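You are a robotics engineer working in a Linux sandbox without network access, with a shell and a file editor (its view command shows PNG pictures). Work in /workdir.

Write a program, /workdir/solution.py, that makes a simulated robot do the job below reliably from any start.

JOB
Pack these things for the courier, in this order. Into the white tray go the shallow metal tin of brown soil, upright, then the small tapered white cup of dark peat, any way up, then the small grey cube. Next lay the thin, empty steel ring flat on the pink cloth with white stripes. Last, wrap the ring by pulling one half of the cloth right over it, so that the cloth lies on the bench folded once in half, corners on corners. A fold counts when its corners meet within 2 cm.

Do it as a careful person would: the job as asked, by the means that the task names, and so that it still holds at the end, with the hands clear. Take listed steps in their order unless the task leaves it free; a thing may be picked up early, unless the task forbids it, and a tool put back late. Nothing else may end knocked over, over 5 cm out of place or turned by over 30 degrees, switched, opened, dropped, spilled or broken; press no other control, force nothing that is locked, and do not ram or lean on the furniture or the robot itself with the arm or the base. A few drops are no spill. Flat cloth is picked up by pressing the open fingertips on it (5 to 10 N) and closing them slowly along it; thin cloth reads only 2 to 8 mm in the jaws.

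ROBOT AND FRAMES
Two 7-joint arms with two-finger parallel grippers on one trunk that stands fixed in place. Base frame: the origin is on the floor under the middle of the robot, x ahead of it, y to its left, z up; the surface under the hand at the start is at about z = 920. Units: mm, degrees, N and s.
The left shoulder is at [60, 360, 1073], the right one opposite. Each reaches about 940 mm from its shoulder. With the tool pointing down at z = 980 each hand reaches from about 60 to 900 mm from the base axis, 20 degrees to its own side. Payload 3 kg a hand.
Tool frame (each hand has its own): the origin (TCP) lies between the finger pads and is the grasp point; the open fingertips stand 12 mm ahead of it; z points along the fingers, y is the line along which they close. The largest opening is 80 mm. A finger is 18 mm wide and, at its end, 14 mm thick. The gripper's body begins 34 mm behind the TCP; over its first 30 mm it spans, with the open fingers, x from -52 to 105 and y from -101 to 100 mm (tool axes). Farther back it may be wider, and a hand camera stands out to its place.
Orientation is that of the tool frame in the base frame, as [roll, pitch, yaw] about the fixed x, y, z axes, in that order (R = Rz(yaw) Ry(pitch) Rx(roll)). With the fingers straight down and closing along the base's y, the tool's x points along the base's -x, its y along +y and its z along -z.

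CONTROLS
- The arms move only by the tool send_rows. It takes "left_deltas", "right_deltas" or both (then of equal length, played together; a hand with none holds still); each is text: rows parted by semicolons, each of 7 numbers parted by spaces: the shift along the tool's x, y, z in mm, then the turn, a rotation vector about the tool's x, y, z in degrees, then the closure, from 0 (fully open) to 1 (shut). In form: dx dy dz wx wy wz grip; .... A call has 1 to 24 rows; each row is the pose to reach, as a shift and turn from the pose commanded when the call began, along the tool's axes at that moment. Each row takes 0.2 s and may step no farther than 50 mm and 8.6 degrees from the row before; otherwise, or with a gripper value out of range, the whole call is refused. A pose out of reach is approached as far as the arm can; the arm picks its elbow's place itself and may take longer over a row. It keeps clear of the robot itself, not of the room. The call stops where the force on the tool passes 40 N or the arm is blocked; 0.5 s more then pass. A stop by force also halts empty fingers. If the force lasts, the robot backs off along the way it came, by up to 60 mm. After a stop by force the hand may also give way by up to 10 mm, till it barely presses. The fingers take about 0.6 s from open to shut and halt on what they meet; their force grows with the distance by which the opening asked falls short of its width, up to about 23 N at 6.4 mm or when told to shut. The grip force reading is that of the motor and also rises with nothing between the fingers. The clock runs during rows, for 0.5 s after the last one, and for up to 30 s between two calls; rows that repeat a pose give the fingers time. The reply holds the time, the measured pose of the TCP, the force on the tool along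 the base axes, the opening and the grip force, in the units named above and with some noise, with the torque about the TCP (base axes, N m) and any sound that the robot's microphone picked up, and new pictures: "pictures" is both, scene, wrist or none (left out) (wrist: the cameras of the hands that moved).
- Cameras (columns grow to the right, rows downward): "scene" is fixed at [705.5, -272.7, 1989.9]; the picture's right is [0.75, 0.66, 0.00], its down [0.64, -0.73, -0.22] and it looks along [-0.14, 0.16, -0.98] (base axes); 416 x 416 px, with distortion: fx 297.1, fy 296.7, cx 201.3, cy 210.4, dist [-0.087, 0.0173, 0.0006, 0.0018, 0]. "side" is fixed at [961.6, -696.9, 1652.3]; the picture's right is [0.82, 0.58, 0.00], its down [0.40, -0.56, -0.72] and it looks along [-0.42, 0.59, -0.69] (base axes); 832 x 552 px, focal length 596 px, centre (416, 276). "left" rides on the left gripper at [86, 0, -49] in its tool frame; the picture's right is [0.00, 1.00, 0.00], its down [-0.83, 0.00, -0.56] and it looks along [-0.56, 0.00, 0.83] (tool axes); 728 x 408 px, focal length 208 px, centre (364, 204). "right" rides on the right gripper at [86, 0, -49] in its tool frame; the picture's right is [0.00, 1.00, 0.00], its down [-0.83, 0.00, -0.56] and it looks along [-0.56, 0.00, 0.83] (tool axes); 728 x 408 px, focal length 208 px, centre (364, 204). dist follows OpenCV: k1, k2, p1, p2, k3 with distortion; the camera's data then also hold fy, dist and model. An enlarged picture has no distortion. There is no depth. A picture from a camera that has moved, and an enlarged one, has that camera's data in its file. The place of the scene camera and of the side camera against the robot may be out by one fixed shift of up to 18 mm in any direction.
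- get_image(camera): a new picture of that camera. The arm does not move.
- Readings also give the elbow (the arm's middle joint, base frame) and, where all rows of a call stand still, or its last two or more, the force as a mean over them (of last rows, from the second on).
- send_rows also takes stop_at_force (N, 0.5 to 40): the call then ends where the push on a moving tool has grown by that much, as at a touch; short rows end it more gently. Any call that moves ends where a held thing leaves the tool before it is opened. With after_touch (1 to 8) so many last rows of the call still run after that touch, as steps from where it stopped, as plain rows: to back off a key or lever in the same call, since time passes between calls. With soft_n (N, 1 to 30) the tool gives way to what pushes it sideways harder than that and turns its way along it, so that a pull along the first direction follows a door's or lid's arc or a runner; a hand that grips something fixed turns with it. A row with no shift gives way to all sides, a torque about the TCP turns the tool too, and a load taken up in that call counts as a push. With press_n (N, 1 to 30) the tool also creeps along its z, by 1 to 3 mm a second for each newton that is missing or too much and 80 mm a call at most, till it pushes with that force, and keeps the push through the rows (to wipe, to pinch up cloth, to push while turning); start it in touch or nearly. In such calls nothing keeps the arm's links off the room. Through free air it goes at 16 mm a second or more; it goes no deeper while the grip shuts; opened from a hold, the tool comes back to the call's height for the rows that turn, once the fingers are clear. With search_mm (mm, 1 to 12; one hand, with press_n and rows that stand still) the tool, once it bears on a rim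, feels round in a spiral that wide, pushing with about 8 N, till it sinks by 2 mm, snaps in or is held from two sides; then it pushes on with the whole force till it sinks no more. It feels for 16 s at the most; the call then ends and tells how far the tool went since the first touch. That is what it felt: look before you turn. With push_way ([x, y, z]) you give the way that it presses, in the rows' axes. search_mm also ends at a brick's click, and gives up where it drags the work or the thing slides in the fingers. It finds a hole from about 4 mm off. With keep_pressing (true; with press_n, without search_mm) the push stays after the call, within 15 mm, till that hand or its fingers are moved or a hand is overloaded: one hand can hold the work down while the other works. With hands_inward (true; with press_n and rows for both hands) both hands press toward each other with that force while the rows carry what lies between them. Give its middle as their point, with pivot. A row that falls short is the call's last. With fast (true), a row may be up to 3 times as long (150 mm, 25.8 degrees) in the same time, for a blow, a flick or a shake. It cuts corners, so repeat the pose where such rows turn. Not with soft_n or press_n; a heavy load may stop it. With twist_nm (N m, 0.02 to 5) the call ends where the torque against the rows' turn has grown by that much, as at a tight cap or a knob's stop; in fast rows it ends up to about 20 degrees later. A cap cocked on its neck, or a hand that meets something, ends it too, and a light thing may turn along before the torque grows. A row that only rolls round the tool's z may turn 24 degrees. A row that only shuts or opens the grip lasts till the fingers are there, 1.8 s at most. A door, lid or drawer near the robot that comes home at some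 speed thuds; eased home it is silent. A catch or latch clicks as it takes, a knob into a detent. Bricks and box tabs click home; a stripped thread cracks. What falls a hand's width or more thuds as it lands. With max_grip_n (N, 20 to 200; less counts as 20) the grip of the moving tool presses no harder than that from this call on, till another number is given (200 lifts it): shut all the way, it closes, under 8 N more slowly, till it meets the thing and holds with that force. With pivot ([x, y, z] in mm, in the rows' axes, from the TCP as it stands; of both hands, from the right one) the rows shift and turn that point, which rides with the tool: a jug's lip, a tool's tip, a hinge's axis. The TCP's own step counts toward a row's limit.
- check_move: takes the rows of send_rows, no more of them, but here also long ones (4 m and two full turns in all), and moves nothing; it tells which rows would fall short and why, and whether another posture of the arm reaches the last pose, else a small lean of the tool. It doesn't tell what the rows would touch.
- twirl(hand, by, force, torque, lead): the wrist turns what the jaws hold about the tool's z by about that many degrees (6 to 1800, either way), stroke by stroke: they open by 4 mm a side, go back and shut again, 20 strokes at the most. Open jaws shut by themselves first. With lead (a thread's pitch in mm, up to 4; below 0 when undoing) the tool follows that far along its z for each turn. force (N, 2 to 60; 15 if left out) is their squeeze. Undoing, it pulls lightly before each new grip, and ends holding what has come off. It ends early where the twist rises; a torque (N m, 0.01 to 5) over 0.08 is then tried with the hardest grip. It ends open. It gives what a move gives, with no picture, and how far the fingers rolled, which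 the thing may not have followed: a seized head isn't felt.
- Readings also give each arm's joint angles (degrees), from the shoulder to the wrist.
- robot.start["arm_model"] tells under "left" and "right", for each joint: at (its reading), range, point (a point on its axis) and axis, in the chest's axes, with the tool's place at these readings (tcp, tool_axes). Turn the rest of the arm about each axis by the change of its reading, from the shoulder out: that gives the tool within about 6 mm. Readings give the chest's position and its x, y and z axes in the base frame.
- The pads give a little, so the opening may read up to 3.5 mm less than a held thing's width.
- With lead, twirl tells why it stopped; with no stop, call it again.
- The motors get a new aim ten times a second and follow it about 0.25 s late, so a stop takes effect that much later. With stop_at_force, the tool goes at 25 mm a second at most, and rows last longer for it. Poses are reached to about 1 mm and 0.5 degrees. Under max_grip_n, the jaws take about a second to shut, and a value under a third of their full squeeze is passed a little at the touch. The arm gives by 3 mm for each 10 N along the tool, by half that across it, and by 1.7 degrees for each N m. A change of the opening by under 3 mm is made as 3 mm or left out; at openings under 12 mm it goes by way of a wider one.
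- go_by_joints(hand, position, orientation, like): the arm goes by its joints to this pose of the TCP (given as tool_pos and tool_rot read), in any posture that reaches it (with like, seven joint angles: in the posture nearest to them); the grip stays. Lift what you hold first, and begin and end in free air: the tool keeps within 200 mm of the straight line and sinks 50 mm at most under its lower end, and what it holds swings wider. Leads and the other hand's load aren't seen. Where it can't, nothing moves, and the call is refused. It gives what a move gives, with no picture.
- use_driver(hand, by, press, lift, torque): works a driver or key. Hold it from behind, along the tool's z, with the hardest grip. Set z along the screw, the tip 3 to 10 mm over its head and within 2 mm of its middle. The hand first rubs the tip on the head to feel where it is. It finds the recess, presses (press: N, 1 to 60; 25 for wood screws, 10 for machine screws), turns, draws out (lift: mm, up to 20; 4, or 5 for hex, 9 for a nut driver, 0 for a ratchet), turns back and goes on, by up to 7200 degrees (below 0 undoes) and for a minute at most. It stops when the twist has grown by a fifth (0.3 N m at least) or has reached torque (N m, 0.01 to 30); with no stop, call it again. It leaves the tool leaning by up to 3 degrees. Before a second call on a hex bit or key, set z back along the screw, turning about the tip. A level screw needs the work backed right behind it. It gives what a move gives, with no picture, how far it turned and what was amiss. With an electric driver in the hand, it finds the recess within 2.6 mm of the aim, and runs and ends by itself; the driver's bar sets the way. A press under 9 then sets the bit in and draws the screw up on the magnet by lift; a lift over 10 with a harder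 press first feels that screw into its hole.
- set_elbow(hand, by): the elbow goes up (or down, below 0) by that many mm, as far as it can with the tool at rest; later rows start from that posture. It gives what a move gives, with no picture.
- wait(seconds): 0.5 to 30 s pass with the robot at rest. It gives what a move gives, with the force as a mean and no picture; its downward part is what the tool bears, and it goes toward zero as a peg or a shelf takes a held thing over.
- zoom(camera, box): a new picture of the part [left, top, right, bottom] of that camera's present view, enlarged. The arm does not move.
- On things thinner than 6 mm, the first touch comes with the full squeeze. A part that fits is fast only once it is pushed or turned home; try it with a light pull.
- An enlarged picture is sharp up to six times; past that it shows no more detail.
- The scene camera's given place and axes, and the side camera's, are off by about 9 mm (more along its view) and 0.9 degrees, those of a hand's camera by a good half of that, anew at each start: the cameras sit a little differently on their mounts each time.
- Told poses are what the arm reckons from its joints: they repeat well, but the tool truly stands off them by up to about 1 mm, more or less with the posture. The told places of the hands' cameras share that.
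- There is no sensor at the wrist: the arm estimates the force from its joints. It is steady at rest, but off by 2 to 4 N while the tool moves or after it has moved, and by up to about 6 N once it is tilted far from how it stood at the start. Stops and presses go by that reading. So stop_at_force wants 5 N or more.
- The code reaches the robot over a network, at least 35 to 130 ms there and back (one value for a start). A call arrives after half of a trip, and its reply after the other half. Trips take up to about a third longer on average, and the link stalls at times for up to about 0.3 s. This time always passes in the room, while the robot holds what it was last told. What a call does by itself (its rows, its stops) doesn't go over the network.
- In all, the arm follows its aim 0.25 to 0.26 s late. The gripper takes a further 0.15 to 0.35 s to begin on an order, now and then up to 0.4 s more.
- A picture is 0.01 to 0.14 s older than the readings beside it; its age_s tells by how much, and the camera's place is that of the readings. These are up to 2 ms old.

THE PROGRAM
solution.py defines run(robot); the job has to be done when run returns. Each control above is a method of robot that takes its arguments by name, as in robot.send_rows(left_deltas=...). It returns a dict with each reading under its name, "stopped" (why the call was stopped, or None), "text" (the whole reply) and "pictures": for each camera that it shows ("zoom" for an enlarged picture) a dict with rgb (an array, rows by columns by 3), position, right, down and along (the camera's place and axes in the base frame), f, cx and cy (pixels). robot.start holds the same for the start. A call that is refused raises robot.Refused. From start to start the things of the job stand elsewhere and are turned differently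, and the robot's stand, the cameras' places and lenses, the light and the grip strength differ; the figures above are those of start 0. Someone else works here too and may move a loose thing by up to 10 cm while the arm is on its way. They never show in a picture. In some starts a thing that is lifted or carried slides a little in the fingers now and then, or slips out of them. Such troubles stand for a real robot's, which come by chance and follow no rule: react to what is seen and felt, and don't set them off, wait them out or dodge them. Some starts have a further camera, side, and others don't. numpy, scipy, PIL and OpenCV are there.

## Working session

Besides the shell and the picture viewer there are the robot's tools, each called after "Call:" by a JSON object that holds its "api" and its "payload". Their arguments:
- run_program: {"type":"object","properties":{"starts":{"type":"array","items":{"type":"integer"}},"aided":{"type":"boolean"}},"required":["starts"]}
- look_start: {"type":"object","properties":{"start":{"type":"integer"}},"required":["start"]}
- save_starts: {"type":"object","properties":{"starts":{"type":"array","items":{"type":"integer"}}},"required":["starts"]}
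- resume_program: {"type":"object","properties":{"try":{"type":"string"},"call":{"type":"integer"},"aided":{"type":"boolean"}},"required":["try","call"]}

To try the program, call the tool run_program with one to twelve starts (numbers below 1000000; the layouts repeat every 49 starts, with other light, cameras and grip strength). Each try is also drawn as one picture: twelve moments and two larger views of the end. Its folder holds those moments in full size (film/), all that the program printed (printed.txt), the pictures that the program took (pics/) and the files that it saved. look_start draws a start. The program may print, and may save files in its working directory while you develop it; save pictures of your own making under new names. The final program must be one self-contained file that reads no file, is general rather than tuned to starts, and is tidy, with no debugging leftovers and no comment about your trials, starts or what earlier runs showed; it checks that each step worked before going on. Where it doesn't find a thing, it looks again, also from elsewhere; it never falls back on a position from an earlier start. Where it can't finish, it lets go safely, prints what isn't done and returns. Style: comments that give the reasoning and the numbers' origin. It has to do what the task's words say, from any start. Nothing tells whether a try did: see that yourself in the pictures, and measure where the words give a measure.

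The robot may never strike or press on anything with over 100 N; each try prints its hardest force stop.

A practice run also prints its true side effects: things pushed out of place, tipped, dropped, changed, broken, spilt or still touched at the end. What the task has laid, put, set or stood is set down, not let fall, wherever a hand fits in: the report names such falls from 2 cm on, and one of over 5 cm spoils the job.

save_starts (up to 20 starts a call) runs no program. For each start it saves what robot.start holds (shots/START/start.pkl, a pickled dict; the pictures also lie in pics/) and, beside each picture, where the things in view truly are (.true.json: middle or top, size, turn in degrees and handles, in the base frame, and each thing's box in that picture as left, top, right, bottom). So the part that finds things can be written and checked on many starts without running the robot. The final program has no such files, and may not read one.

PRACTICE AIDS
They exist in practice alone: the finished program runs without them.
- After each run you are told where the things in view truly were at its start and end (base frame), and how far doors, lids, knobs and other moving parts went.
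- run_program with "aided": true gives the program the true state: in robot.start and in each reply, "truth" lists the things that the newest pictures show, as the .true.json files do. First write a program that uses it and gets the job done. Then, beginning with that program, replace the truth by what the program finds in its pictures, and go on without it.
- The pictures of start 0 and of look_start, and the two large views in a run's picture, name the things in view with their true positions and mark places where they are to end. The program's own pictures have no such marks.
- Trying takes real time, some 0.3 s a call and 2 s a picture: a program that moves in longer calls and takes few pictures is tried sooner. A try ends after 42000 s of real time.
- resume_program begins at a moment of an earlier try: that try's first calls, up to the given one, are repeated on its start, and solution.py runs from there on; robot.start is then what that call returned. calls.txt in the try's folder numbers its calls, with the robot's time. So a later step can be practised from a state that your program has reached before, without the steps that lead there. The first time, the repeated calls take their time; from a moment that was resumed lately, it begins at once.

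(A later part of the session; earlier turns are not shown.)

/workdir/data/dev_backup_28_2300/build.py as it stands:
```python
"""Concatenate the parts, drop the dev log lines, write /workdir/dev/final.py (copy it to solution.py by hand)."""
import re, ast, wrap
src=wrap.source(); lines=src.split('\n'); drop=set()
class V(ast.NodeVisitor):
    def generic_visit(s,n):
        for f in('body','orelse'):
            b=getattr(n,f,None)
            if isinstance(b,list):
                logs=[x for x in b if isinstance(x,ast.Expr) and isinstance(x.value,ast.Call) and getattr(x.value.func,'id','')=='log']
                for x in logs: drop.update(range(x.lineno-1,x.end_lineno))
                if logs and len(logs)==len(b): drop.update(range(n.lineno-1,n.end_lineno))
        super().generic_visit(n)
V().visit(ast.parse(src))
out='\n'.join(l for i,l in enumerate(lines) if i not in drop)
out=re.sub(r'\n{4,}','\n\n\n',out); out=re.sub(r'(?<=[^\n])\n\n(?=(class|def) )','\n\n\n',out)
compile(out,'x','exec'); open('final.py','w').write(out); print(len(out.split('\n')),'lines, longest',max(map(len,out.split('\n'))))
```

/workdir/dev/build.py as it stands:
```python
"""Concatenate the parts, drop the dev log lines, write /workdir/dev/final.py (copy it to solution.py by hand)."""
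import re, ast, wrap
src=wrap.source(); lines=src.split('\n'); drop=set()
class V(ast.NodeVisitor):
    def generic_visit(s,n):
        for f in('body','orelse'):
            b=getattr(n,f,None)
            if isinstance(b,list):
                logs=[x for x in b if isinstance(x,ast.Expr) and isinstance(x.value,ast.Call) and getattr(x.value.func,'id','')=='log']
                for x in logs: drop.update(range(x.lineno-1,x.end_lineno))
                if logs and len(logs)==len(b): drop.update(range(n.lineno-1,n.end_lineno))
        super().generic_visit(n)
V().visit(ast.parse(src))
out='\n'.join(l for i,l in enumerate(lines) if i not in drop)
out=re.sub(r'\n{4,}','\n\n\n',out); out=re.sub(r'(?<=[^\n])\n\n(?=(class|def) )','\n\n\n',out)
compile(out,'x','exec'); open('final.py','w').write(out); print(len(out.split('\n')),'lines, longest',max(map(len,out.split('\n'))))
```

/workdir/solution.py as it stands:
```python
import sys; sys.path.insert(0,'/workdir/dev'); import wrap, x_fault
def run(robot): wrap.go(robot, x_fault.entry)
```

```bash
cd /workdir/dev; python build.py; wc -l final.py; sed -n 1380,1800p final.py
```

```text
1956 lines, longest 120
1955 final.py

    def ways(self, goals):
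        """The moves, one after another, that take the hands to these poses without their meeting."""
        rig = self.rig
        for least in (150, 0) if rig.knocks else (0, 150):  # after a knock they rather keep high
            paths = {hand: route(hand, rig.pose[hand], goal, self.obstacles(), least) for hand, goal in goals.items()}
            singly = [{hand: path} for hand, path in paths.items()]
            for stages in [[paths]] + [singly, singly[::-1]] * (len(paths) - 1):
                if rig.can_follow(*stages):
                    return stages
        raise Trouble("the arms find no way there")

    def go(self, goals):
        """Take empty hands to their poses. A hand that is given none gets out of the way."""
        rig = self.rig
        goals = {hand: unwound(hand, goals.get(hand, PARK[hand])) for hand in sorted(HANDS, key=goals.__contains__)}
        for _ in range(3):
            left = {hand: goal for hand, goal in goals.items() if abs(goal - rig.pose[hand]).max() > 5}
            if not left or all(rig.tried(stage) for stage in self.ways(left)):
                return
        raise Trouble("the arms are held up on their way")

    def carry_route(self, hand, kind, load, start, end, before=()):
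        """The lowest way that the arm can follow with a load, from one pose to just over another."""
        above = opened(at_height(end, end[2] + CARRY - (kind is not RING) * (TRAY_FLOOR - BENCH)), 0)
        for least in (0, 60, 100, 150):
            path = route(hand, start, above, self.obstacles(kind), least, load, self.ground)
            if self.rig.can_follow({hand: [*before, start, *path, end]}):
                return path
        raise Trouble(f"the arm finds no way for the {kind.name}")

    def look(self, middle, *hands):
        return [self.rig.view(hand) for hand in hands] + [self.rig.scene_view(middle, 230)]

    def note(self, thing):
        """Keep a thing's place. What lies in the tray goes along with it."""
        tray = self.things.get(TRAY)
        inside = tray and {kind: other for kind, other in {**self.things, thing.kind: thing}.items()
                           if kind is not TRAY and tray.beside(other.xy) < 0}
        if inside and thing.kind is TRAY:
            turn = wrap(thing.yaw - tray.yaw, TRAY.period)
            for kind, other in inside.items():
                xy = thing.xy + spin(turn) @ (other.xy - tray.xy)
                self.things[kind] = replace(other, xy=xy, yaw=other.yaw + turn)
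        self.things[thing.kind] = replace(thing, foot=TRAY_FLOOR if thing.kind in (inside or ()) else BENCH)

    def update(self, views, middle, held=None):
        """Note where the things near this place are now. Returns the kinds that were seen."""
        seen = []
        for kind in sorted(self.things, key=lambda kind: kind is not TRAY):
            old = self.things[kind]
            if kind != held and old.beside(middle) < 200:
                others = [thing for thing in self.things.values() if thing.kind != held]
                new = spot(old.kind, views, old.xy, 125, others, old.foot)
                # A lying thing's outline is plainer, and other edges mimic it better.
                needed, share = (SURE, 0.5) if old.kind.lying else (FOUND, 0.85)
                if new.score > needed:
                    self.note(new)
                    seen.append(kind)
                # What is mostly hidden matches poorly, but still about the best where it was.
                elif spot(old.kind, views, old.xy, 4, [], old.foot).score > max(0.18, share * new.score):
                    seen.append(kind)
        return seen

    def look_round(self):
        """Look at the cloth from all sides till the cameras agree on it. Returns the views and its middle."""
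        rig = self.rig
        views = [rig.view(hand, rig.reading["pictures"][hand]) for hand in HANDS]
        views.append(rig.scene_view(AREA_MIDDLE, 450))
        for _ in range(3):
            for stand in STANDS:
                corners = pink_corners(views, AREA_MIDDLE, AREA_HALF, 3)
                middle = AREA_MIDDLE if corners is None else corners.mean(0)
                rig.tried({hand: [drawn_in(hand, np.r_[middle, 0, 0, 0, 0] + pose)] for hand, pose in stand.items()})
                views += [rig.view(hand) for hand in HANDS] + [rig.scene_view(AREA_MIDDLE, 450)]
            if calibrate(views, middle):
                return views, middle
            views = views[-3:]  # the cloth may have been moved between two looks
        raise Trouble("the cameras do not agree on the cloth")

    def survey(self):
        """Calibrate the cameras, and find the cloth, the things and what is in the way."""
        rig = self.rig
        views, middle = self.look_round()
        self.cloth = Cloth(views, middle)
        self.rail = rail = find_rail([view for view in views if view.camera is not rig.cameras["scene"]])
        for kind in (TRAY, TIN, CUBE, RING, CUP):  # the cup, as the easiest to mistake, comes last
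            thing = spot(kind, views, AREA_MIDDLE, AREA_HALF, self.things.values())
            if thing.score > FOUND:
                self.things[kind] = thing
        known = [thing.beside for thing in self.things.values()] + ([rail.gap] if rail else [])
        known.append(lambda cells: norm(cells[..., :2] - middle) - 200)
        self.fixed += ([rail] if rail else []) + find_clutter(views, known)
        standing = [*self.things.values(), *([rail] if rail else [])]
        self.ground = ConvexHull([*self.cloth.corners, *(thing.xy for thing in standing)])

    def look_down(self, place, number=0):
        """Look at a place from high up; with each number from another side."""
        hand = HANDS[int(place[1] < 0)]
        way = place - SHOULDER[hand][:2]
        stand = SHOULDER[hand][:2] + way * np.clip(norm(way), 330, 600) / norm(way)
        with suppress(Trouble):  # from wherever the hand gets to, it still sees much
            # With a tilt of 25 the camera looks nearly straight down, from 60 mm beside the TCP.
            self.go({hand: np.r_[stand, 1150, bearing(way) - SIDE[hand] * 45 * (number % 3), 25, 80]})
        return self.look(place, hand)

    def best_match(self, kind, views, place):
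        """The best match round a place for a thing, however it lies. A socket on the rail is none."""
        matches = [spot(shape, views, place, 190, self.things.values()) for shape in SHAPES.get(kind, [kind])]
        matches = [thing for thing in matches if not self.rail or self.rail.gap(np.r_[thing.xy, BENCH]) > 0]
        return max(matches, key=lambda thing: thing.score, default=Thing(kind, place))

    def search(self, kind):
        """Look for a thing, standing or fallen: round its last place, then all over the bench."""
        places = [self.things[kind].xy] if kind in self.things else []
        views, doubtful = [], []
        for number, place in enumerate([*places, *places, *grid((450, 750), (300, 0, -300))]):
            views += self.look_down(place, number)
            self.update(views[-2:], place, kind)
            thing = self.best_match(kind, views, place)
            # Seen from one side only, a glare can pass for a thing.
            if thing.score > (FOUND if number else SURE):
                return self.note(thing)
            doubtful += [thing] if number else []
        # White on white, a lying cup shows only its shaded side: a third of its outline.
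        if kind == CUP and TRAY in self.things:
            thing = spot(LYING_CUP, views, self.things[TRAY].xy, 70, self.things.values())
            if thing.score > 0.32:
                print("The cup is nowhere else, and shows faintly at the tray.")
                return self.note(thing)
        thing = max(doubtful, key=lambda thing: thing.score)
        # From high up, metal that mirrors the cloth shows as little. The look from near by will tell.
        if thing.score < (0.32 if thing.kind.lying else 0.4):
            raise Trouble(f"the {kind.name} is not to be seen")
        print(f"The {kind.name} shows only faintly.")
        return self.note(thing)

    def in_place(self, kind):
        thing = self.things[kind]
        if kind is RING:
            fold = self.fold()
            along, across = (thing.xy - fold.ring_place()) @ spin(bearing(fold.way))
            return -7 < along < 12 and abs(across) < 25  # off the crease, but not much farther than planned
        return not thing.kind.upset and self.things[TRAY].beside(thing.points()).max() < 0

    # ---- moving things

    def places(self, kind):
        """Where the thing may be set down, and the seats that it has to leave free."""
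        if kind is RING:
            return np.r_[self.fold().ring_place(), BENCH + 1][None], []
        tray = self.things[TRAY]
        packed = [self.things[other] for other in list(SEATS)[:list(SEATS).index(kind)]]
        later = list(SEATS)[len(packed) + 1:]
        chosen = seats(tray, self.cloth.middle, packed)
        return tray_places(tray, kind), [chosen[other] for other in later]

    def draw_ring_nearer(self):
        rig, ring = self.rig, self.things[RING]
        hand, hook, drawn = best_hook(ring, self.obstacles(RING))
        self.go({hand: at_height(hook, hook[2] + 30)})
        rig.lower(hand, hook)
        rig.play({hand: steps([rig.pose[hand], at_height(drawn, rig.pose[hand][2])], GENTLE)}, stop_at_force=10)
        self.rise(hand, RING)
        if RING not in self.update(self.look(ring.xy, hand), ring.xy):
            self.search(RING)

    def stand_tin_up(self):
        """Stand it on the cloth, the one place that is sure to have room for a leaning hand."""
        tin = self.things[TIN]
        hand, pose = best_peek(tin, (tin.yaw, tin.yaw + 180), self.obstacles(TIN))
        self.go({hand: pose})
        views = self.look(tin.xy, hand)
        seen = self.update(views, tin.xy)
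        if TIN not in seen or self.things[TIN].score < FOUND or norm(self.things[TIN].xy - tin.xy) > 25:
            return self.search(TIN)
        tin = soil_ahead(self.things[TIN], views[0]) if tin.kind is LYING_TIN else self.things[TIN]
        hand, held, grip, end = best_righting(tin, self.cloth.middle, self.obstacles(TIN))
        self.go({hand: at_height(grip, pose[2])})
        with suppress(Trouble):  # the next look tells whether it worked
            self.take(hand, held, grip)
        self.unload(hand, held, end)
        if held is ENDWISE_TIN or held is UPTURNED_TIN:  # it should lie on its side now, and is best seen from near by
            return self.note(Thing(LYING_TIN, end[:2], end[3] + 90 * (held is ENDWISE_TIN)))
        self.search(TIN)

    def next_cube_move(self, failed):
        """Go over the cube. Returns a hand, its grip and a pose that help to right it; None if it is upright."""
        hand, grip = self.approach(CUBE, failed)
        cube, middle, obstacles = self.things[CUBE], self.cloth.middle, self.obstacles(CUBE)
        top = likeness(self.cube_top, cube_marks(self.rig.view(hand), cube, cube.yaw, 0))
        if top > ALIKE:
            return None
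        if norm(cube.xy - middle) > 60:  # on the cloth there is room to look and to lean on all sides
            end = best_set_down(hand, cube, grip, np.r_[middle, CLOTH_TOP][None], obstacles, [])[1]
            if end is None:
                raise Trouble("there is no room for the cube on the cloth")
            return hand, grip, end
        sides = {}
        for yaw in cube.yaw + np.arange(0, 360, 90):
            hand, pose = best_peek(cube, [yaw], obstacles)
            self.go({hand: pose})
            sides[yaw + 180] = likeness(self.cube_top, cube_marks(self.rig.view(hand), cube, yaw, -90))
            if sides[yaw + 180] > ALIKE:
                break
        # If no side is the old top, that is underneath, and any roll brings it to a side.
        hand, _, grip, end = best_righting(replace(cube, yaw=max(sides, key=sides.get)), middle, obstacles)
        self.go({hand: at_height(grip, pose[2])})
        return hand, grip, end

    def turn_cube_back(self):
        """The cube may have tumbled in its fall. Roll it till the face that was on top is there again."""
        failed = []
        for _ in range(7):  # a move into the open, two rolls, the last look, and three to spare
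            try:
                move = self.next_cube_move(failed)
            except Trouble as trouble:
                break
            if move is None:
                return
            hand, grip, end = move
            print("The cube lies on another face than it did.")
            try:
                self.take(hand, CUBE, grip)
            except Trouble:
                failed.append((hand, grip))
            self.unload(hand, CUBE, end)
            self.search(CUBE)
        print("Not sure that the cube is the same way up as before; it is packed as it lies.")

    def approach(self, kind, failed):
        """Bring a hand over the thing and see that it is still there. Returns the hand and its grip.

        Grips that the arm can't make are added to the failed ones.
        """
        for _ in range(10):
            planned = self.things[kind]
            if kind is RING and min(norm(planned.xy - SHOULDER[hand][:2]) for hand in HANDS) > GRIP_REACH:
                self.draw_ring_nearer()
                continue
            if planned.kind.upset:
                self.stand_tin_up()
                continue
            places, reserved = self.places(kind)
            barred = [(hand, grip[4]) for hand, grip in failed if planned.beside(grip) < 0]
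            hand, grip, end = best_transfer(planned, places, self.obstacles(kind), reserved, barred)
            try:
                self.go({hand: at_height(grip, planned.foot + kind.height + HOVER)})
                self.carry_route(hand, kind, load_points(planned, grip), at_height(grip, grip[2] + CARRY), end, [grip])
            except Trouble:
                failed.append((hand, grip))
                continue
            if kind not in self.update(self.look(planned.xy, hand), planned.xy):
                self.search(kind)
                continue
            thing = self.things[kind]
            shift = np.r_[thing.xy - planned.xy, 0, wrap(thing.yaw - planned.yaw, kind.period or 360), 0, 0]
            # The plan leaves room for small shifts. A lying cup's yaw is known only to 10 degrees.
            if norm(shift[:2]) < 8 and abs(shift[3]) < 8 + 10 * thing.kind.lying:
                return hand, grip + shift
        raise Trouble(f"could not get over the {kind.name}")

    def take(self, hand, kind, grip):
        rig = self.rig
        if rig.lower(hand, grip) > 3:
            raise Trouble(f"the hand met something on its way down to the {kind.name}")
        width = rig.jaws(hand, 0, max_grip_n=20 if kind is RING else 200)  # the thin ring gives
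        # The pads give by up to 3.5 mm, and the cup is gripped under its rim or, lying, by its ends.
        if not -8 < width - 2 * kind.half[1] < (14 if kind is LYING_CUP else 4):
            raise Trouble(f"the jaws read {width:.0f} mm, which is not the {kind.name}")
        rig.load[hand] = load_points(self.things[kind], grip)
        self.carry(hand, kind, [opened(at_height(grip, grip[2] + CARRY), 0)], GENTLE)

    def carry(self, hand, kind, path, pace):
        self.rig.move({hand: path}, pace)
        if self.rig.width(hand) < kind.half[1]:
            raise Trouble(f"the {kind.name} slipped out of the fingers")

    def carry_to(self, hand, kind, pose):
        rig = self.rig
        self.carry(hand, kind, self.carry_route(hand, kind, rig.load[hand], rig.pose[hand], pose), STEADY)

    def put(self, hand, kind, grip):
        """Carry the thing to its place, see that the place is still there, and set it down."""
        rig, thing = self.rig, self.things[kind]
        stepped_back, felt = False, []
        for _ in range(6):
            places, reserved = self.places(kind)
            pose = best_set_down(hand, thing, grip, places, self.obstacles(kind), reserved + felt)[1]
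            if pose is None:
                raise Trouble(f"there is no room to set the {kind.name} down")
            self.carry_to(hand, kind, pose)
            views = self.look(pose[:2], hand)
            seen = self.update(views, pose[:2], kind)
            if kind is RING and not self.cloth_in_place(views):
                self.find_cloth(views)
            elif kind is not RING and TRAY not in seen and not stepped_back:
                self.carry_to(hand, kind, grip)  # the arm may hide the tray: step back for a clear view
                stepped_back = TRAY in self.update(self.look(pose[:2], hand), pose[:2], kind)
                if not stepped_back:
                    raise Lost("the tray is not where it was")
                continue
            if norm(self.places(kind)[0].mean(0) - places.mean(0)) > 5:
                stepped_back = False
                continue
            above = rig.pose[hand].copy()
            short = rig.lower(hand, opened(at_height(pose, pose[2] - 1), 0))
            if rig.width(hand) < kind.half[1]:
                raise Trouble(f"the {kind.name} slipped out of the fingers")
            if short < 18:  # it may have slid down in the fingers; the tray's rim is 26 mm high
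                self.note(holding(thing, grip, pose))
                return self.release(hand, kind, pose[5])
            felt.append(replace(holding(thing, grip, pose), kind=PEG))  # something unseen lies there
            self.carry(hand, kind, [above], GENTLE)
        raise Trouble(f"the place for the {kind.name} is not clear")

    def release(self, hand, kind, opening):
        rig = self.rig
        rig.jaws(hand, max(opening, rig.width(hand) + 8), max_grip_n=200)
        rig.load[hand] = None
        self.rise(hand, kind)

    def rise(self, hand, kind):
        pose = self.rig.pose[hand]
        self.rig.move({hand: [at_height(pose, max(pose[2], BENCH + kind.height + HOVER + 10))]}, (15, 3, 80))

    def unload(self, hand, kind, pose):
        """Set down at this pose what the hand still holds, if anything, and draw back."""
        rig = self.rig
        if rig.load[hand] is not None and rig.width(hand) > kind.half[1]:
            with suppress(Trouble):
                self.carry(hand, kind, [at_height(rig.pose[hand], max(pose[2] + CARRY, rig.pose[hand][2]))], GENTLE)
                self.carry_to(hand, kind, pose)
                rig.lower(hand, opened(pose, 0))
            if rig.width(hand) > kind.half[1] and rig.pose[hand][2] > pose[2] + 18:
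                raise Trouble(f"the {kind.name} can't be set down")
        if rig.load[hand] is not None:
            self.note(replace(self.things[kind], xy=rig.pose[hand][:2].copy()))
        if rig.width(hand) < kind.half[1]:  # empty jaws open only once they are clear of the thing
            self.rise(hand, kind)
        self.release(hand, kind, pose[5])

    def bring(self, kind):
        """One step of the packing: do it, look at the result, and do it again if need be."""
        for needed in (TRAY, kind):
            if needed not in self.things:
                self.search(needed)
        failed = []
        for _ in range(8):
            if self.in_place(kind):
                return
            hand, grip = self.approach(kind, failed)
            if self.in_place(kind):  # so the look from near by says
                return
            kind = self.things[kind].kind  # as it stands or lies now
            if kind is CUBE and self.cube_top is None:
                self.cube_top = cube_marks(self.rig.view(hand), self.things[CUBE], self.things[CUBE].yaw, 0)
            try:
                self.take(hand, kind, grip)
                self.put(hand, kind, grip)
            except Trouble as trouble:
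                print(f"Trying again: {trouble}.")
                slipped = self.rig.load[hand] is not None and self.rig.width(hand) < kind.half[1]
                if not slipped and not isinstance(trouble, Lost):
                    failed.append((hand, grip))
                self.unload(hand, kind, grip)  # back where it came from
                self.search(TRAY if isinstance(trouble, Lost) else kind)
                if slipped and kind is CUBE and self.way is None:  # later the cloth isn't free for it
                    self.turn_cube_back()
                continue
            place = self.things[kind].xy
            seen = self.update(self.look(place, hand), place)
            if kind not in seen:
                self.search(kind)
            elif kind is not RING and TRAY not in seen:
                self.search(TRAY)
        if not self.in_place(kind):
            raise Trouble(f"the {kind.name} would not stay where it was put")

    def pack(self, kind):
        """Put a thing into the tray. Before and after, see to any that should be there and isn't."""
        for due in 2 * list(SEATS)[:list(SEATS).index(kind) + 1]:
            self.bring(due)

    def check_tray(self):
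        """A last look at the tray, as the arms have worked beside it since it was packed."""
        place = self.things[TRAY].xy
        seen = self.update(self.look_down(place), place)
        for kind in (TRAY, *SEATS):
            if kind not in seen:
                self.search(kind)
        self.pack(CUBE)

    def lay_ring(self):
        self.choose_fold()
        self.bring(RING)

    # ---- the cloth

    def cloth_in_place(self, views):
        shift = self.cloth.shift(views, self.cloth.middle, 190)
        return shift is not None and norm(shift) < 6

    def find_cloth(self, views=()):
        """Measure the cloth anew, from both sides with the hands that are free."""
        rig, middle = self.rig, self.cloth.middle
        free = [hand for hand in HANDS if rig.load[hand] is None]
        aside = 170 if len(free) == 2 else 300  # clear of a hand that holds the ring over the cloth
        for yaw in (90, 45):  # in any one picture a finger may hide a corner
            for hand in free:
                pose = np.r_[middle + (0, SIDE[hand] * aside), 1260, -SIDE[hand] * yaw, 25, 80]
                rig.tried({hand: route(hand, rig.pose[hand], drawn_in(hand, pose), self.obstacles())})
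            views = [*views, *self.look(middle, *free)]
        cloth = Cloth(views, middle)
        # With a side out by more than the fold may miss by, a pull would only crumple it.
        if abs(cloth.sides - self.cloth.sides.mean()).max() > FOLD_MISS:
            raise Trouble("the cloth no longer lies open and flat")
        self.cloth = cloth

    def choose_fold(self):
        """Choose the easiest fold that the two arms can make without meeting."""
```

View /workdir/runs/048_start84/pics/086_left.png

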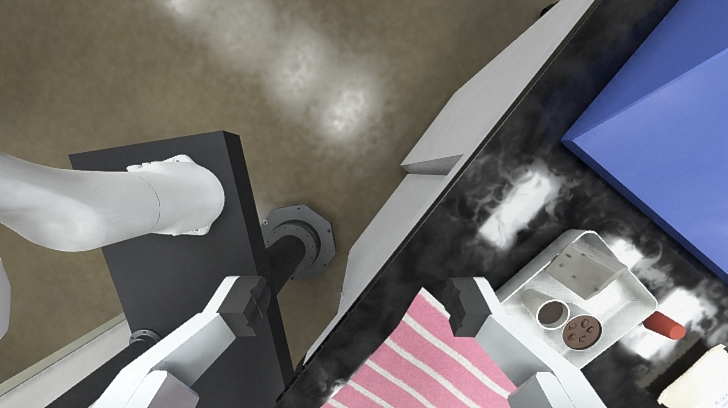

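```bash
cd /workdir/dev; sed -n 1,760p final.py
```

```text
"""Pack the tin, the cup and the cube into the tray, then wrap the ring in the cloth.

How it goes about it:
  1. Both hands look at the cloth from several sides. The pictures have to agree, which
     gives the true mounting of each camera; after that, places are good to about 1 mm.
  2. A thing is found by the outline of its top, in pictures redrawn as plans at that height.
  3. Grips, places and ways are chosen by the room that they leave round a model of the hand.
  4. Each step is looked at or felt before and after, and is done again if it went wrong.

Units are mm, degrees and N, in the base frame. A pose is [x, y, z, yaw, tilt, opening]: yaw 0
has the hand's camera on the robot's side, and a tilt above 0 raises the camera's side.
"""
import itertools
from contextlib import suppress
from dataclasses import dataclass, replace

import cv2
import numpy as np
from scipy.optimize import least_squares
from scipy.spatial import ConvexHull, cKDTree
from scipy.spatial.transform import Rotation

BENCH = 920.0  # height of the bench, from the job sheet
CLOTH_TOP, TRAY_FLOOR = BENCH + 2, BENCH + 4  # over it by the cloth's and the tray's thickness
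HANDS = ("left", "right")
SIDE = {"left": 1, "right": -1}
SHOULDER = {hand: np.array([60.0, 360 * SIDE[hand], 1073]) for hand in HANDS}
# A square that holds all that the hands can reach in front of the robot.
AREA_MIDDLE, AREA_HALF = np.array([600.0, 0.0]), 620


class Trouble(Exception):
    """A step went wrong; the caller looks again and tries anew."""


class Lost(Trouble):
    """The tray has gone from where it was."""


class Halt(Exception):
    """To go on might do harm."""


# ---------------------------------------------------------------- geometry


def heading(angle):
    """The level unit vector, or vectors, at this angle from the base's x."""
    angle = np.radians(angle)
    return np.stack([np.cos(angle), np.sin(angle)], -1)


def bearing(vector):
    return np.degrees(np.arctan2(vector[..., 1], vector[..., 0]))


def wrap(angle, period=360):
    return (angle + period / 2) % period - period / 2


def norm(vectors):
    return np.sqrt((vectors * vectors).sum(-1))


def unit(vector):
    return vector / norm(vector)


def spin(angle):
    """Columns: the level axes of a frame that is turned by this angle."""
    return np.stack([heading(angle), heading(angle + 90)], -1)


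def grid(*values):
    """All combinations of these values, one to a row."""
    return np.array(list(itertools.product(*values)), float)


def axes(poses):
    """The tool's axes, as columns, at one pose or many."""
    yaw, tilt = np.radians(poses[..., 3]), np.radians(poses[..., 4])
    cy, sy, ct, st = np.cos(yaw), np.sin(yaw), np.cos(tilt), np.sin(tilt)
    return np.stack([np.stack([-cy * ct, -sy * ct, st], -1),
                     np.stack([-sy, cy, 0 * cy], -1),
                     np.stack([-cy * st, -sy * st, -ct], -1)], -1)


def carried(points, poses):
    """Where points of the tool frame are at one pose or many."""
    return points @ np.swapaxes(axes(poses), -1, -2) + poses[..., None, :3]


def at_height(pose, z):
    return np.r_[pose[:2], z, pose[3:]]


def opened(pose, opening):
    return np.r_[pose[:5], opening]


def block(x, y, z, pitch=12):
    """Points on the faces of a box with these ranges."""
    ranges = np.sort([x, y, z], 1)
    points = grid(*(np.linspace(a, b, int(np.ceil((b - a) / pitch)) + 1) for a, b in ranges))
    return points[((points == ranges[:, 0]) | (points == ranges[:, 1])).any(1)]


def drum(radius, heights):
    """Points on a cylinder round the z axis."""
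    rim = radius * heading(np.arange(0, 360, 22.5))
    return np.vstack([np.c_[rim, np.full(len(rim), z)] for z in heights])


# The hand's parts in its tool frame. The job sheet gives only the box round them all, too
# coarse beside the rail; these sizes are read from pictures of one hand taken by the other.
BODY = [block((-22, 22), (-102, 102), (-34, -112), 22),  # housing
        block((-53, -30), (-18, 18), (-44, -83), 20),  # box on its back
        drum(21, (-17, 17))[:, [0, 2, 1]] + (94, 0, -67),  # camera, with 3 mm for its mounting
        block((-30, 30), (20, 90), (-115, -155), 40),  # button head
        drum(45, (-110, -140, -170, -210))]  # wrist


def fingers(opening):
    """The two fingers: 15 mm thick at the pad, flaring to 27 mm at the root."""
    section = np.array([(0, 12), (15, 12), (0, 3), (15, 3), (0, -6), (16, -6), (21, -14),
                        (27, -22), (15, -22), (27, -34), (15, -34)], float)
    return [np.array([(x, side * (opening / 2 + y), z) for x in (-9.5, 0, 9.5) for y, z in section])
            for side in (-1, 1)]


def hand_points(opening):
    return np.vstack(fingers(opening) + BODY)


# ---------------------------------------------------------------- the things

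@dataclass(frozen=True, eq=False)
class Kind:
    """A thing's shape: an upright prism on a rectangle with round corners (or a circle).

    Shapes of one name are equal: they are the same thing, standing or lying.
    """
    name: str
    half: tuple  # half of its length and width; the jaws close across the width
    corner: float  # radius of the corners
    height: float
    rim: float  # how far inside the outline the middle of its bright rim runs
    period: float  # the turn after which it looks the same; 0 if round
    grip: float = 0  # height of the grip above its foot
    slopes: tuple = ()  # of a round thing on its side: the angles at which its axis may rise toward its open end, x
    taper: float = 0  # by how much its radius then grows for each mm along x
    upset: bool = False  # it has to be stood up before it is packed

    @property
    def lying(self):
        return bool(self.slopes)

    def __eq__(self, other):
        return isinstance(other, Kind) and self.name == other.name

    def __hash__(self):
        return hash(self.name)


# Sizes as measured on the things. The grips keep the fingertips (12 mm below the grip) off
# the bench and lie above the middle, so that the thing hangs steadily.
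TIN = Kind("tin", (30, 30), 30, 28, 0.5, 0, 19)
CUP = Kind("cup", (23, 23), 23, 40, 1.8, 0, 31)
CUBE = Kind("cube", (25, 25), 0, 50, 0, 90, 35)
RING = Kind("ring", (32, 32), 32, 20, 1.0, 0, 16)
TRAY = Kind("tray", (95, 85), 14, 30, 0.5, 180)
# How the tin and the cup may come to rest after a fall.
LYING_TIN = Kind("tin", (14, 30), 0, 60, 0, 180, 35, slopes=(0,), upset=True)
# With its base on the tray's rim it rests at 25 to 60 degrees: outside these it tips over or off the rim.
LEANING_TIN = replace(LYING_TIN, period=360, slopes=(28, 42, 56))
UPTURNED_TIN = replace(TIN, upset=True)
ENDWISE_TIN = replace(LYING_TIN, half=(30, 14), grip=44)  # the lying tin, for jaws that close on its ends
LYING_CUP = Kind("cup", (20, 19.3), 0, 44, 0, 360, 18, slopes=(10.5,), taper=0.185)
UPTURNED_CUP = replace(CUP, rim=7.4, grip=25)
SHAPES = {TIN: [TIN, LYING_TIN, LEANING_TIN, UPTURNED_TIN], CUP: [CUP, LYING_CUP, UPTURNED_CUP]}
PEG = Kind("something", (10, 10), 10, 40, 0, 0)  # stands for what is felt but not seen
TRAY_WALL = 8  # the tray's wall leans, and takes this much of its floor


@dataclass
class Thing:
    kind: Kind
    xy: np.ndarray
    yaw: float = 0.0
    foot: float = BENCH
    score: float = 0.0  # how well it matched the pictures, 0 to 1

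    def beside(self, points):
        """Level distance of points from the outline; below 0 inside."""
        kind = self.kind
        q = abs((points[..., :2] - self.xy) @ spin(self.yaw)) - np.subtract(kind.half, kind.corner)
        return norm(np.maximum(q, 0)) + np.minimum(q.max(-1), 0) - kind.corner

    def gap(self, points):
        """Distance of points from the thing; of the tray, from its wall."""
        side = self.beside(points)
        if self.kind is TRAY:
            side = abs(side + TRAY_WALL / 2) - TRAY_WALL / 2
        return corner_gap(side, points[..., 2] - self.foot - self.kind.height)

    def outline(self, inset=0.0, pitch=1.0):
        """Points along the outline, from the thing's middle, and the angles of their normals."""
        core, radius = np.subtract(self.kind.half, self.kind.corner), self.kind.corner - inset
        corners = core * [(1, 1), (-1, 1), (-1, -1), (1, -1)]
        points, normals = [], []
        for i in range(4):
            bend = 90 * i + np.linspace(0, 90, int(radius * np.pi / 2 / pitch), endpoint=False)
            a, b = corners[[i, (i + 1) % 4]] + radius * heading(90 * i + 90)
            side = np.linspace(a, b, int(norm(b - a) / pitch), endpoint=False)
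            points += [corners[i] + radius * heading(bend), side]
            normals += [bend, np.full(len(side), 90 * i + 90)]
        return np.vstack(points) @ spin(self.yaw).T, np.concatenate(normals) + self.yaw

    def points(self):
        """Points on its side, from foot to top."""
        rim = self.xy + self.outline(pitch=10)[0]
        return np.vstack([np.c_[rim, np.full(len(rim), self.foot + z)]
                          for z in np.linspace(0, self.kind.height, 3)])


def corner_gap(side, above):
    """Distance from a prism, given the distances beside it and above its top."""
    return np.where((side > 0) & (above > 0), np.hypot(side, above), np.maximum(side, above))


@dataclass
class Rail:
    """The blue socket rail: a long prism with sloping sides, cut off square at its near end."""
    xy: np.ndarray  # middle of the near end
    yaw: float  # the way it runs from there
    # Its section, by triangulation: half widths at the foot and the top, its height, and the
    # height of the upright lip at its foot.
    FOOT, TOP, HEIGHT, LIP = 131.0, 23.0, 130.0, 10.0

    def gap(self, points):
        q = (points[..., :2] - self.xy) @ spin(self.yaw)
        side, z = abs(q[..., 1]) - self.FOOT, points[..., 2] - BENCH
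        run, rise = self.FOOT - self.TOP, self.HEIGHT - self.LIP
        slope = (side * rise + (z - self.LIP) * run) / np.hypot(rise, run)
        return corner_gap(-q[..., 0], np.maximum(np.maximum(slope, side), z - self.HEIGHT))


class Clutter:
    """Things that are none of the job's: a patch of the bench, all taken as of one height."""

    def __init__(self, sheet, patch, height):
        self.sheet, self.height = sheet, height
        cells = cv2.distanceTransform((~patch).astype(np.uint8), cv2.DIST_L2, 5)
        self.distance = sheet.cell * np.minimum(cells, sheet.count)  # it is endless if the patch is empty

    def gap(self, points):
        return corner_gap(self.distance[self.sheet.cells(points)], points[..., 2] - BENCH - self.height)


class Column:
    """An arm's own base and shoulder, which stand within 100 mm of its first axis."""

    def __init__(self, hand):
        self.xy = SHOULDER[hand][:2]

    def gap(self, points):
        return norm(points[..., :2] - self.xy) - 100


# ---------------------------------------------------------------- pictures


class Camera:
    """What is learnt about one camera: its colour cast, and how it truly sits on its mount."""

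    def __init__(self, rgb, shift, turn):
        # Most of the room is black, grey or white, so the middling tint is near the cast, however
        # strong that is. The pixels that are neutral by it, within 15 %, then tell it more exactly.
        pixels = rgb.reshape(-1, 3)[::7].astype(float)
        pixels = pixels[(pixels.max(1) > 20) & (pixels.max(1) < 250)]
        tints = pixels / pixels.mean(1, keepdims=True)
        self.cast = np.median(tints, 0)
        for _ in range(4):
            self.cast = np.median(tints[np.ptp(tints / self.cast, axis=1) < 0.15], 0)
        self.mount = np.zeros(6)  # shift and turn against the told pose, in the camera's axes
        self.doubt = np.repeat([shift, turn], 3)  # how large these are likely to be


class View:
    """One picture, with the pixels marked that the robot's own parts don't hide."""

    def __init__(self, camera, picture, parts):
        self.camera = camera
        rgb = picture["rgb"]
        balanced = rgb / camera.cast
        # A clipped channel reads too low. In white and in pink it is no lower than the others.
        self.rgb = np.where(rgb > 250, balanced.max(2, keepdims=True), balanced).clip(0, 255).astype(np.uint8)
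        # The told centre counts from the picture's corner, OpenCV from the first pixel's middle.
        self.lens = np.array([[picture["f"], 0, picture["cx"] - 0.5],
                              [0, picture["f"], picture["cy"] - 0.5], [0, 0, 1]])
        self.told = (np.array(picture["position"], float),
                     np.array([picture["right"], picture["down"], picture["along"]], float).T)
        self.parts = parts
        self.mask()

    def frame(self, mount=None):
        """The camera's true place and axes."""
        mount = self.camera.mount if mount is None else mount
        place, told = self.told
        return place + told @ mount[:3], told @ Rotation.from_rotvec(mount[3:], degrees=True).as_matrix()

    def mask(self):
        place, frame = self.frame()
        hidden = np.zeros(self.rgb.shape[:2], np.uint8)
        for part in self.parts:
            q = (part - place) @ frame @ self.lens.T
            q = q[q[:, 2] > 10]
            if len(q) > 2 and norm(part.mean(0) - place) > 40:  # not the camera's own case
                cv2.fillConvexPoly(hidden, cv2.convexHull((q[:, :2] / q[:, 2:]).astype(np.int32)), 1)
        hidden[[0, -1]] = hidden[:, [0, -1]] = 1
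        self.open = 1 - cv2.dilate(hidden, np.ones((7, 7), np.uint8))

    def sharpness(self, points):
        """Pixels to the millimetre, roughly, on a level face at these points."""
        way = self.frame()[0] - points
        return self.lens[0, 0] * np.sqrt(np.maximum(way[..., 2], 0) / norm(way) ** 3)

    def weight(self, points):
        """How much the view counts there; beyond 1.5 pixels to the mm there is no more to gain."""
        return np.minimum(self.sharpness(points), 1.5) ** 2

    def plan(self, sheet):
        """The picture redrawn on the sheet, and which of the sheet's cells it shows."""
        place, frame = self.frame()
        warp = self.lens @ frame.T @ np.c_[sheet.cell * np.eye(3)[:, :2], sheet.origin - place]
        size, back = (sheet.count, sheet.count), cv2.WARP_INVERSE_MAP
        rgb = self.rgb
        crowding = self.sharpness(np.r_[sheet.middle, sheet.z]) * sheet.cell
        if crowding > 1.5:  # several pixels to a cell: thin rims would break up
            rgb = cv2.GaussianBlur(rgb, (0, 0), 0.4 * crowding)
        image = cv2.warpPerspective(rgb, warp, size, flags=back | cv2.INTER_CUBIC,
                                    borderMode=cv2.BORDER_REPLICATE)
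        shown = cv2.warpPerspective(self.open, warp, size, flags=back | cv2.INTER_NEAREST) > 0
        cells = np.arange(sheet.count)
        return image, shown & (warp[2, 0] * cells + warp[2, 1] * cells[:, None] + warp[2, 2] > 0)


class Sheet:
    """A level square of cells at height z; columns run along x, rows along y."""

    def __init__(self, middle, half, z, cell):
< truncated lines 352-487 >
...->ik", normals, ra[a] - rb[b])
            weights = 1 / (gate ** 2 + 9 * misses ** 2)
            matrix += rates.T @ (rates * weights[:, None])
            pull -= rates.T @ (misses * weights)
            shares.append(6 * len(a) / max(1, min(len(pa), len(pb))))
        x += np.linalg.solve(matrix, pull)
    if np.mean(shares) < 0.5:
        return False
    for i, camera in enumerate(cameras):
        camera.mount = x[6 * i:6 * i + 6]
    for view in views:
        view.mask()
    return True


# ---------------------------------------------------------------- finding things


def edge_field(grey, cell):
    """Edge directions as (cos, sin) of the doubled angle, of length near 1 on any clear edge.

    Doubling makes both flanks of a thin rim count alike, on a dark bench as in a glare.
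    """
    gx, gy = slopes(blur(np.log(grey + 25), 0.7))
    size = np.hypot(gx, gy) + 1e-6
    width = max(0.7, 1.3 / cell)
    field = blur(np.dstack([(gx * gx - gy * gy) / size, 2 * gx * gy / size]), width)
    peak = cv2.dilate(blur(size, width), np.ones((2 * int(2 * width) + 1,) * 2, np.uint8))
    return field / (peak + 0.012 * cell)[..., None]  # 1.2 % a millimetre is grain, not an edge


def match(kind, views, middle, reach, cell, yaws, foot):
    """How well the kind's top fits at each place within reach: sheet, scores and best yaws."""
    margin = int(np.hypot(*kind.half) / cell) + 3
    sheet = Sheet(middle, reach + margin * cell, foot + kind.height, cell)
    weights = [view.weight(np.r_[sheet.middle, sheet.z]) for view in views]
    if reach > 200:  # no view is the best all over the bench
        weights = np.ones(len(views))
    sums = np.zeros((sheet.count, sheet.count, 4), np.float32)
    for view, weight in zip(views, weights):
        image, shown = view.plan(sheet)
        if shown.any():
            colours = Colours(image)
            shown &= ~sheet.shrunk(colours.blue, 3 + cell)  # the rail hides what is behind it
            if kind is CUBE:  # it is as bright as the cloth, and would have no edge against it
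                colours.grey[colours.pink] /= 3
            layers = [edge_field(colours.grey, cell), colours.inside(kind), shown]
            sums += np.float32(weight) * shown[..., None] * np.dstack(layers)
    means = sums / (sums[..., 3:] + np.float32(0.05 * max(weights) + 1e-9))
    size = 2 * margin + 1
    cells = (np.indices((size, size)).T - margin) * cell
    scores = []
    for yaw in yaws:
        model = Thing(kind, np.zeros(2), yaw)
        points, normals = model.outline(kind.rim, cell / 2)
        line = np.zeros((2, size, size), np.float32)
        column, row = np.round(points / cell + margin).astype(int).T
        for layer, values in zip(line, heading(2 * normals).T):
            np.add.at(layer, (row, column), values / len(points))
        core = (model.beside(cells) < -8).astype(np.float32)
        *edges, coloured, shown = (cv2.matchTemplate(means[..., i].copy(), kernel, cv2.TM_CCORR)
                                   for i, kernel in enumerate([*line, core / core.sum(), core / core.sum()]))
        # Most of what shows of the inside has to be of the right colour; half of a tray may be filled.
        colour = coloured / np.maximum(shown, 0.4) / (0.5 if kind is TRAY else 0.7)
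        scores.append(sum(edges) * np.minimum(colour, 1))
    origin = sheet.place([margin, margin])
    return origin, np.max(scores, 0), np.asarray(yaws)[np.argmax(scores, 0)]


def match_lying(kind, views, sheet, tries):
    """How well a lying thing fits at each [x, y, yaw, slope]. Its outline differs from view to view."""
    (length, radius), taper = kind.half, kind.taper
    # The arcs of its two ends, its two sides and then its back: x is along its axis, z toward the camera.
    arc, x = heading(np.linspace(20, 160, 8)), np.linspace(-length, length, 6)[1:-1]
    points = np.vstack([np.c_[np.full(8, end), (radius + taper * end) * arc] for end in (-length, length)]
                       + [np.c_[x, side * (radius + taper * x), 0 * x] for side in (-1, 1)])
    tangents = np.vstack([np.c_[np.zeros(8), -arc[:, 1], arc[:, 0]]] * 2
                         + [np.tile([1, side * taper, 0], (4, 1)) for side in (-1, 1)])
    back = np.vstack([np.c_[np.full(4, end / 2), radius * arc[2:6]] for end in (-length, length)])
    if kind is LEANING_TIN:  # its soil shows from above, and tells more
        back = np.c_[np.full(8, length), radius / 2 * heading(np.arange(0, 360, 45))]
    middles = np.c_[tries[:, :2], np.full(len(tries), sheet.z)]
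    level, up = heading(tries[:, 3]).T
    along = np.c_[level[:, None] * heading(tries[:, 2]), up]
    edges, coloured, weights = 0, 0, 0.1
    for view in sorted(views, key=lambda view: -view.weight(middles).mean())[:5]:
        image, shown = view.plan(sheet)
        colours, eye, weight = Colours(image), view.frame()[0], view.weight(middles)
        aside = np.cross(eye - middles, along)
        aside /= norm(aside)[:, None]
        frames = np.stack([along, aside, np.cross(along, aside)], 1)
        rays = [middles[:, None] - eye + part @ frames for part in (points, points + tangents, back)]
        first, second, third = (eye[:2] + ray[..., :2] * (sheet.z - eye[2]) / ray[..., 2:] for ray in rays)
        field = (edge_field(colours.grey, sheet.cell) * shown[..., None])[sheet.cells(first)]
        edges += weight * (field * heading(2 * bearing(second - first) + 180)).sum(-1).mean(1)
        coloured += weight * (colours.inside(kind) & shown)[sheet.cells(third)].mean(1)
        weights += weight * shown[sheet.cells(first)].mean(1)
    # A plain edge has one flank where a bright rim has two; 1.15 puts their scores on one scale.
    return 1.15 * edges / weights * np.minimum(coloured / weights / 0.8, 1)


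def soil_ahead(tin, view):
    """The lying tin, turned so that its x is the open end, by the colour of the end that faces the camera."""
    yaw = tin.yaw + 180 * ((view.frame()[0][:2] - tin.xy) @ heading(tin.yaw) < 0)
    # The upper half of that end: the lower one may be hidden by what the tin has rolled against.
    face = Sheet(tin.xy + tin.kind.half[0] * heading(yaw), 4, tin.foot + 0.75 * tin.kind.height, 1.0)
    r, g, b = view.plan(face)[0].mean((0, 1))
    # In soil each channel is 6 to 15 % over the next; the metal base mirrors grey, pink or blue.
    return replace(tin, yaw=yaw + 180 * (min(r - g, g - b) < 0.025 * (r + 5)))


def spot_lying(kind, views, middle, reach, others):
    """The best match for a lying thing: all places and turns are tried, then the best more finely."""
    span = np.arange(-reach, reach + 1, 5)
    tries = grid(middle[0] + span, middle[1] + span, np.arange(0, kind.period, 15), kind.slopes)
    for other in others:
        tries = tries[other.gap(np.c_[tries[:, :2], np.full(len(tries), BENCH)]) > 8]
        if kind is LEANING_TIN and other.kind is TRAY:  # the rim then lies 15 to 28 mm behind its middle
            tries = tries[abs(other.beside(tries[:, :2] - 21 * heading(tries[:, 2]))) < 8]
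    if not len(tries):
        return Thing(kind, middle)
    for cell, kept, step in ((3.0, 100, 2.0), (1.5, 20, 1.0), (1.0, 1, 0.0)):
        scores = match_lying(kind, views, Sheet(middle, reach + 70, BENCH + 2 + kind.half[1], cell), tries)
        best = tries[np.argsort(-scores)[:kept]]
        tries = (best[:, None] + step * grid((-1, 0, 1), (-1, 0, 1), (-3, 0, 3), (-2, 0, 2))).reshape(-1, 4)
    return Thing(kind, best[0, :2], best[0, 2], score=scores.max())


def spot(kind, views, middle, reach, others, foot=BENCH):
    """The best match for a kind near a place and apart from the others: coarsely, then finely."""
    others = [other for other in others if other.kind != kind]
    if kind.lying:
        return spot_lying(kind, views, middle, reach, others)
    others = [other for other in others if TRAY not in (kind, other.kind)]
    cell = 3.0 if kind is TRAY else 2.0
    step = np.degrees(1.6 * cell / np.hypot(*kind.half))  # moves the corners by 1.6 cells
    origin, scores, yaws = match(kind, views, middle, reach, cell, np.arange(0, kind.period or 1, step), foot)
    places = origin + cell * np.indices(scores.shape).T
    for other in others:
        scores[other.beside(places) < kind.half[1] - 10] = 0
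    peaks = np.argwhere((scores == cv2.dilate(scores, np.ones((11, 11), np.uint8))) & (scores > 0.5 * scores.max()))
    best = Thing(kind, np.array(middle[:2], float))
    for row, column in sorted(peaks, key=lambda peak: -scores[tuple(peak)])[:4]:
        near = yaws[row, column] + step * np.linspace(-1, 1, 9) if kind.period else [0.0]
        corner, fine, fine_yaws = match(kind, views, places[row, column], 5, 0.7, near, foot)
        if fine.max() > best.score:
            top = np.argwhere(fine > 0.95 * fine.max()).mean(0)
            best = Thing(kind, corner + 0.7 * top[::-1], fine_yaws.flat[fine.argmax()], foot, float(fine.max()))
    return best


def cube_marks(view, cube, yaw, tilt):
    """The pores and the writing on the face of the cube at which a tool with this yaw and tilt would point."""
    cube = spot(CUBE, [view], cube.xy, 4, [], cube.foot)  # fitted to this view alone, the camera's errors cancel
    span, half = np.arange(-22, 23), CUBE.height / 2  # 1 mm to a cell, ending 3 mm short of the edges
    points = carried(grid(span, span, [-half]), np.r_[cube.xy, cube.foot + half, yaw, tilt])
    place, frame = view.frame()
    q = ((points - place) @ frame @ view.lens.T).astype(np.float32).reshape(len(span), -1, 3)
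    grey = cv2.remap(view.rgb, q[..., :2] / q[..., 2:], None, cv2.INTER_LINEAR).mean(2, dtype=np.float32)
    # A mark is a dark spot under 9 mm wide. The padding makes a dark edge wider than that.
    grey = np.pad(blur(np.log(grey + 10), 1), 8, "edge")
    depth = cv2.morphologyEx(grey, cv2.MORPH_BLACKHAT, cv2.getStructuringElement(cv2.MORPH_ELLIPSE, (9, 9)))
    # The mortar's grain is under 4 % darker. From 7 % on all marks count alike, so a deep one can't outvote the rest.
    return blur(depth[10:-10, 10:-10].clip(0.04, 0.07) - 0.04, 1.5)


def likeness(marks, others):
    """How alike two faces are, 0 to 1, at the best of four turns and of shifts by up to 4 mm."""
    best = max(cv2.matchTemplate(np.pad(others, 4), np.rot90(marks, turns).copy(), cv2.TM_CCORR).max()
               for turns in range(4))
    return best / (np.linalg.norm(marks) * np.linalg.norm(others) + 1e-9)


def agreed(views, sheet, test):
    """For each cell: in how many views it passes the test, and how many show it."""
    passed, seen = np.zeros((2, sheet.count, sheet.count), int)
    for view in views:
        image, shown = view.plan(sheet)
        passed += test(Colours(image)) & shown
        seen += shown
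    return passed, seen


def cloth_patch(views, sheet):
    """The cells that the cloth covers, by the vote of the views, and the cells that they show."""
    votes = np.zeros((sheet.count, sheet.count))
    seen = np.zeros(votes.shape, bool)
    for view in views:
        image, shown = view.plan(sheet)
        colours = Colours(image)
        pink = sheet.grown(sheet.shrunk(colours.pink & shown, 4), 4)
        if pink.any():
            # The stripes, one of them along an edge, are about 12 mm wide; white that is over
            # 20 mm wide is a glare or the tray.
            white = (colours.grey > 0.65 * np.median(colours.grey[pink])) & ~pink
            white &= ~sheet.grown(sheet.shrunk(white, 10), 12) & sheet.grown(pink, 15)
            votes += view.weight(sheet.points()) * shown * np.where(pink | white, 1, -1)
            seen |= shown
    patch = sheet.shrunk(sheet.grown(votes > 0, 3), 3)
    return largest(sheet.grown(sheet.shrunk(patch, 2), 2)), seen


def farthest(places, way):
    """The place that lies farthest along this way."""
    reach = places @ way / norm(way)
    return places[reach > reach.max() - 2].mean(0)


def pinkness(views, sheet):
    """For each cell: 1 where the views show pink, -1 where they show something else, 0 if unseen."""
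    votes = total = 0
    for view in views:
        image, shown = view.plan(sheet)
        weight = view.weight(sheet.points()) * shown
        votes, total = votes + weight * np.where(Colours(image).pink, 1, -1), total + weight
    return (votes / (total + 0.02)).astype(np.float32)


def pink_body(views, sheet):
    """The cells that the views show pink, without specks, and with the stripes between them."""
    pink = sheet.grown(sheet.shrunk(pinkness(views, sheet) > 0, 3), 3)
    return largest(sheet.shrunk(sheet.grown(pink, 12), 12))


def pink_corners(views, middle, half=340, cell=1.5):
    """The four corners of the cloth's pink, anticlockwise; None if no cloth is seen."""
    sheet = Sheet(middle, half, CLOTH_TOP, cell)
    places = sheet.places(pink_body(views, sheet))
    if len(places) * cell ** 2 < 130 * 130:  # more than a pink card
        return None
    yaw = cv2.minAreaRect(places.astype(np.float32))[2]
    return np.array([farthest(places, heading(yaw + 45 + 90 * i)) for i in range(4)])


def cloth_corner(views, near, outward):
    """The cloth's corner that points this way, within 40 mm of a place; None if it isn't seen."""
    sheet = Sheet(near, 80, CLOTH_TOP, 1.0)
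    patch, seen = cloth_patch(views, sheet)
    if patch.any():
        corner = farthest(sheet.places(patch), outward)
        if norm(corner - near) < 40 and not (norm(sheet.places(~seen) - corner) < 6).any():
            return corner
    return None


def pink_reach(views, place, way, width):
    """How far the pink reaches beyond a place, along a strip of this width; None if there is none."""
    sheet = Sheet(place, 70, CLOTH_TOP, 1.0)
    beyond, aside = ((sheet.places(pink_body(views, sheet)) - place) @ spin(bearing(way))).T
    beyond = beyond[abs(aside) < width / 2]
    return beyond[beyond > beyond.max() - 2].mean() if len(beyond) else None


class Cloth:
    """The cloth as it lay open: its corners, and its pink pattern, which no glare can add to."""
    SEARCH = 30  # half of the stripes' spacing

    def __init__(self, views, near):
        self.pink = pink_corners(views, near)
        if self.pink is None:
            raise Trouble("the cloth is not to be seen")
        self.sheet = sheet = Sheet(self.pink.mean(0), 330, CLOTH_TOP, 1.0)
        self.pattern = pinkness(views, sheet)
        # A white stripe may run along an edge. Its median width is taken, as a glare spoils parts of it.
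        hem = sheet.places(cloth_patch(views, sheet)[0] & ~pink_body(views, sheet))
        self.corners = self.pink.copy()
        for ends in ([0, 1], [1, 2], [2, 3], [3, 0]):
            a, b = self.pink[ends]
            outward, along = ((hem - a) @ spin(bearing(b - a) - 90)).T
            counts = np.histogram(along[abs(outward) < 25], 10, (0, norm(b - a)))[0]
            self.corners[ends] += np.median(counts) / (norm(b - a) / 10) * heading(bearing(b - a) - 90)
        self.middle = self.corners.mean(0)
        self.sides = norm(self.corners - np.roll(self.corners, 1, 0))
```

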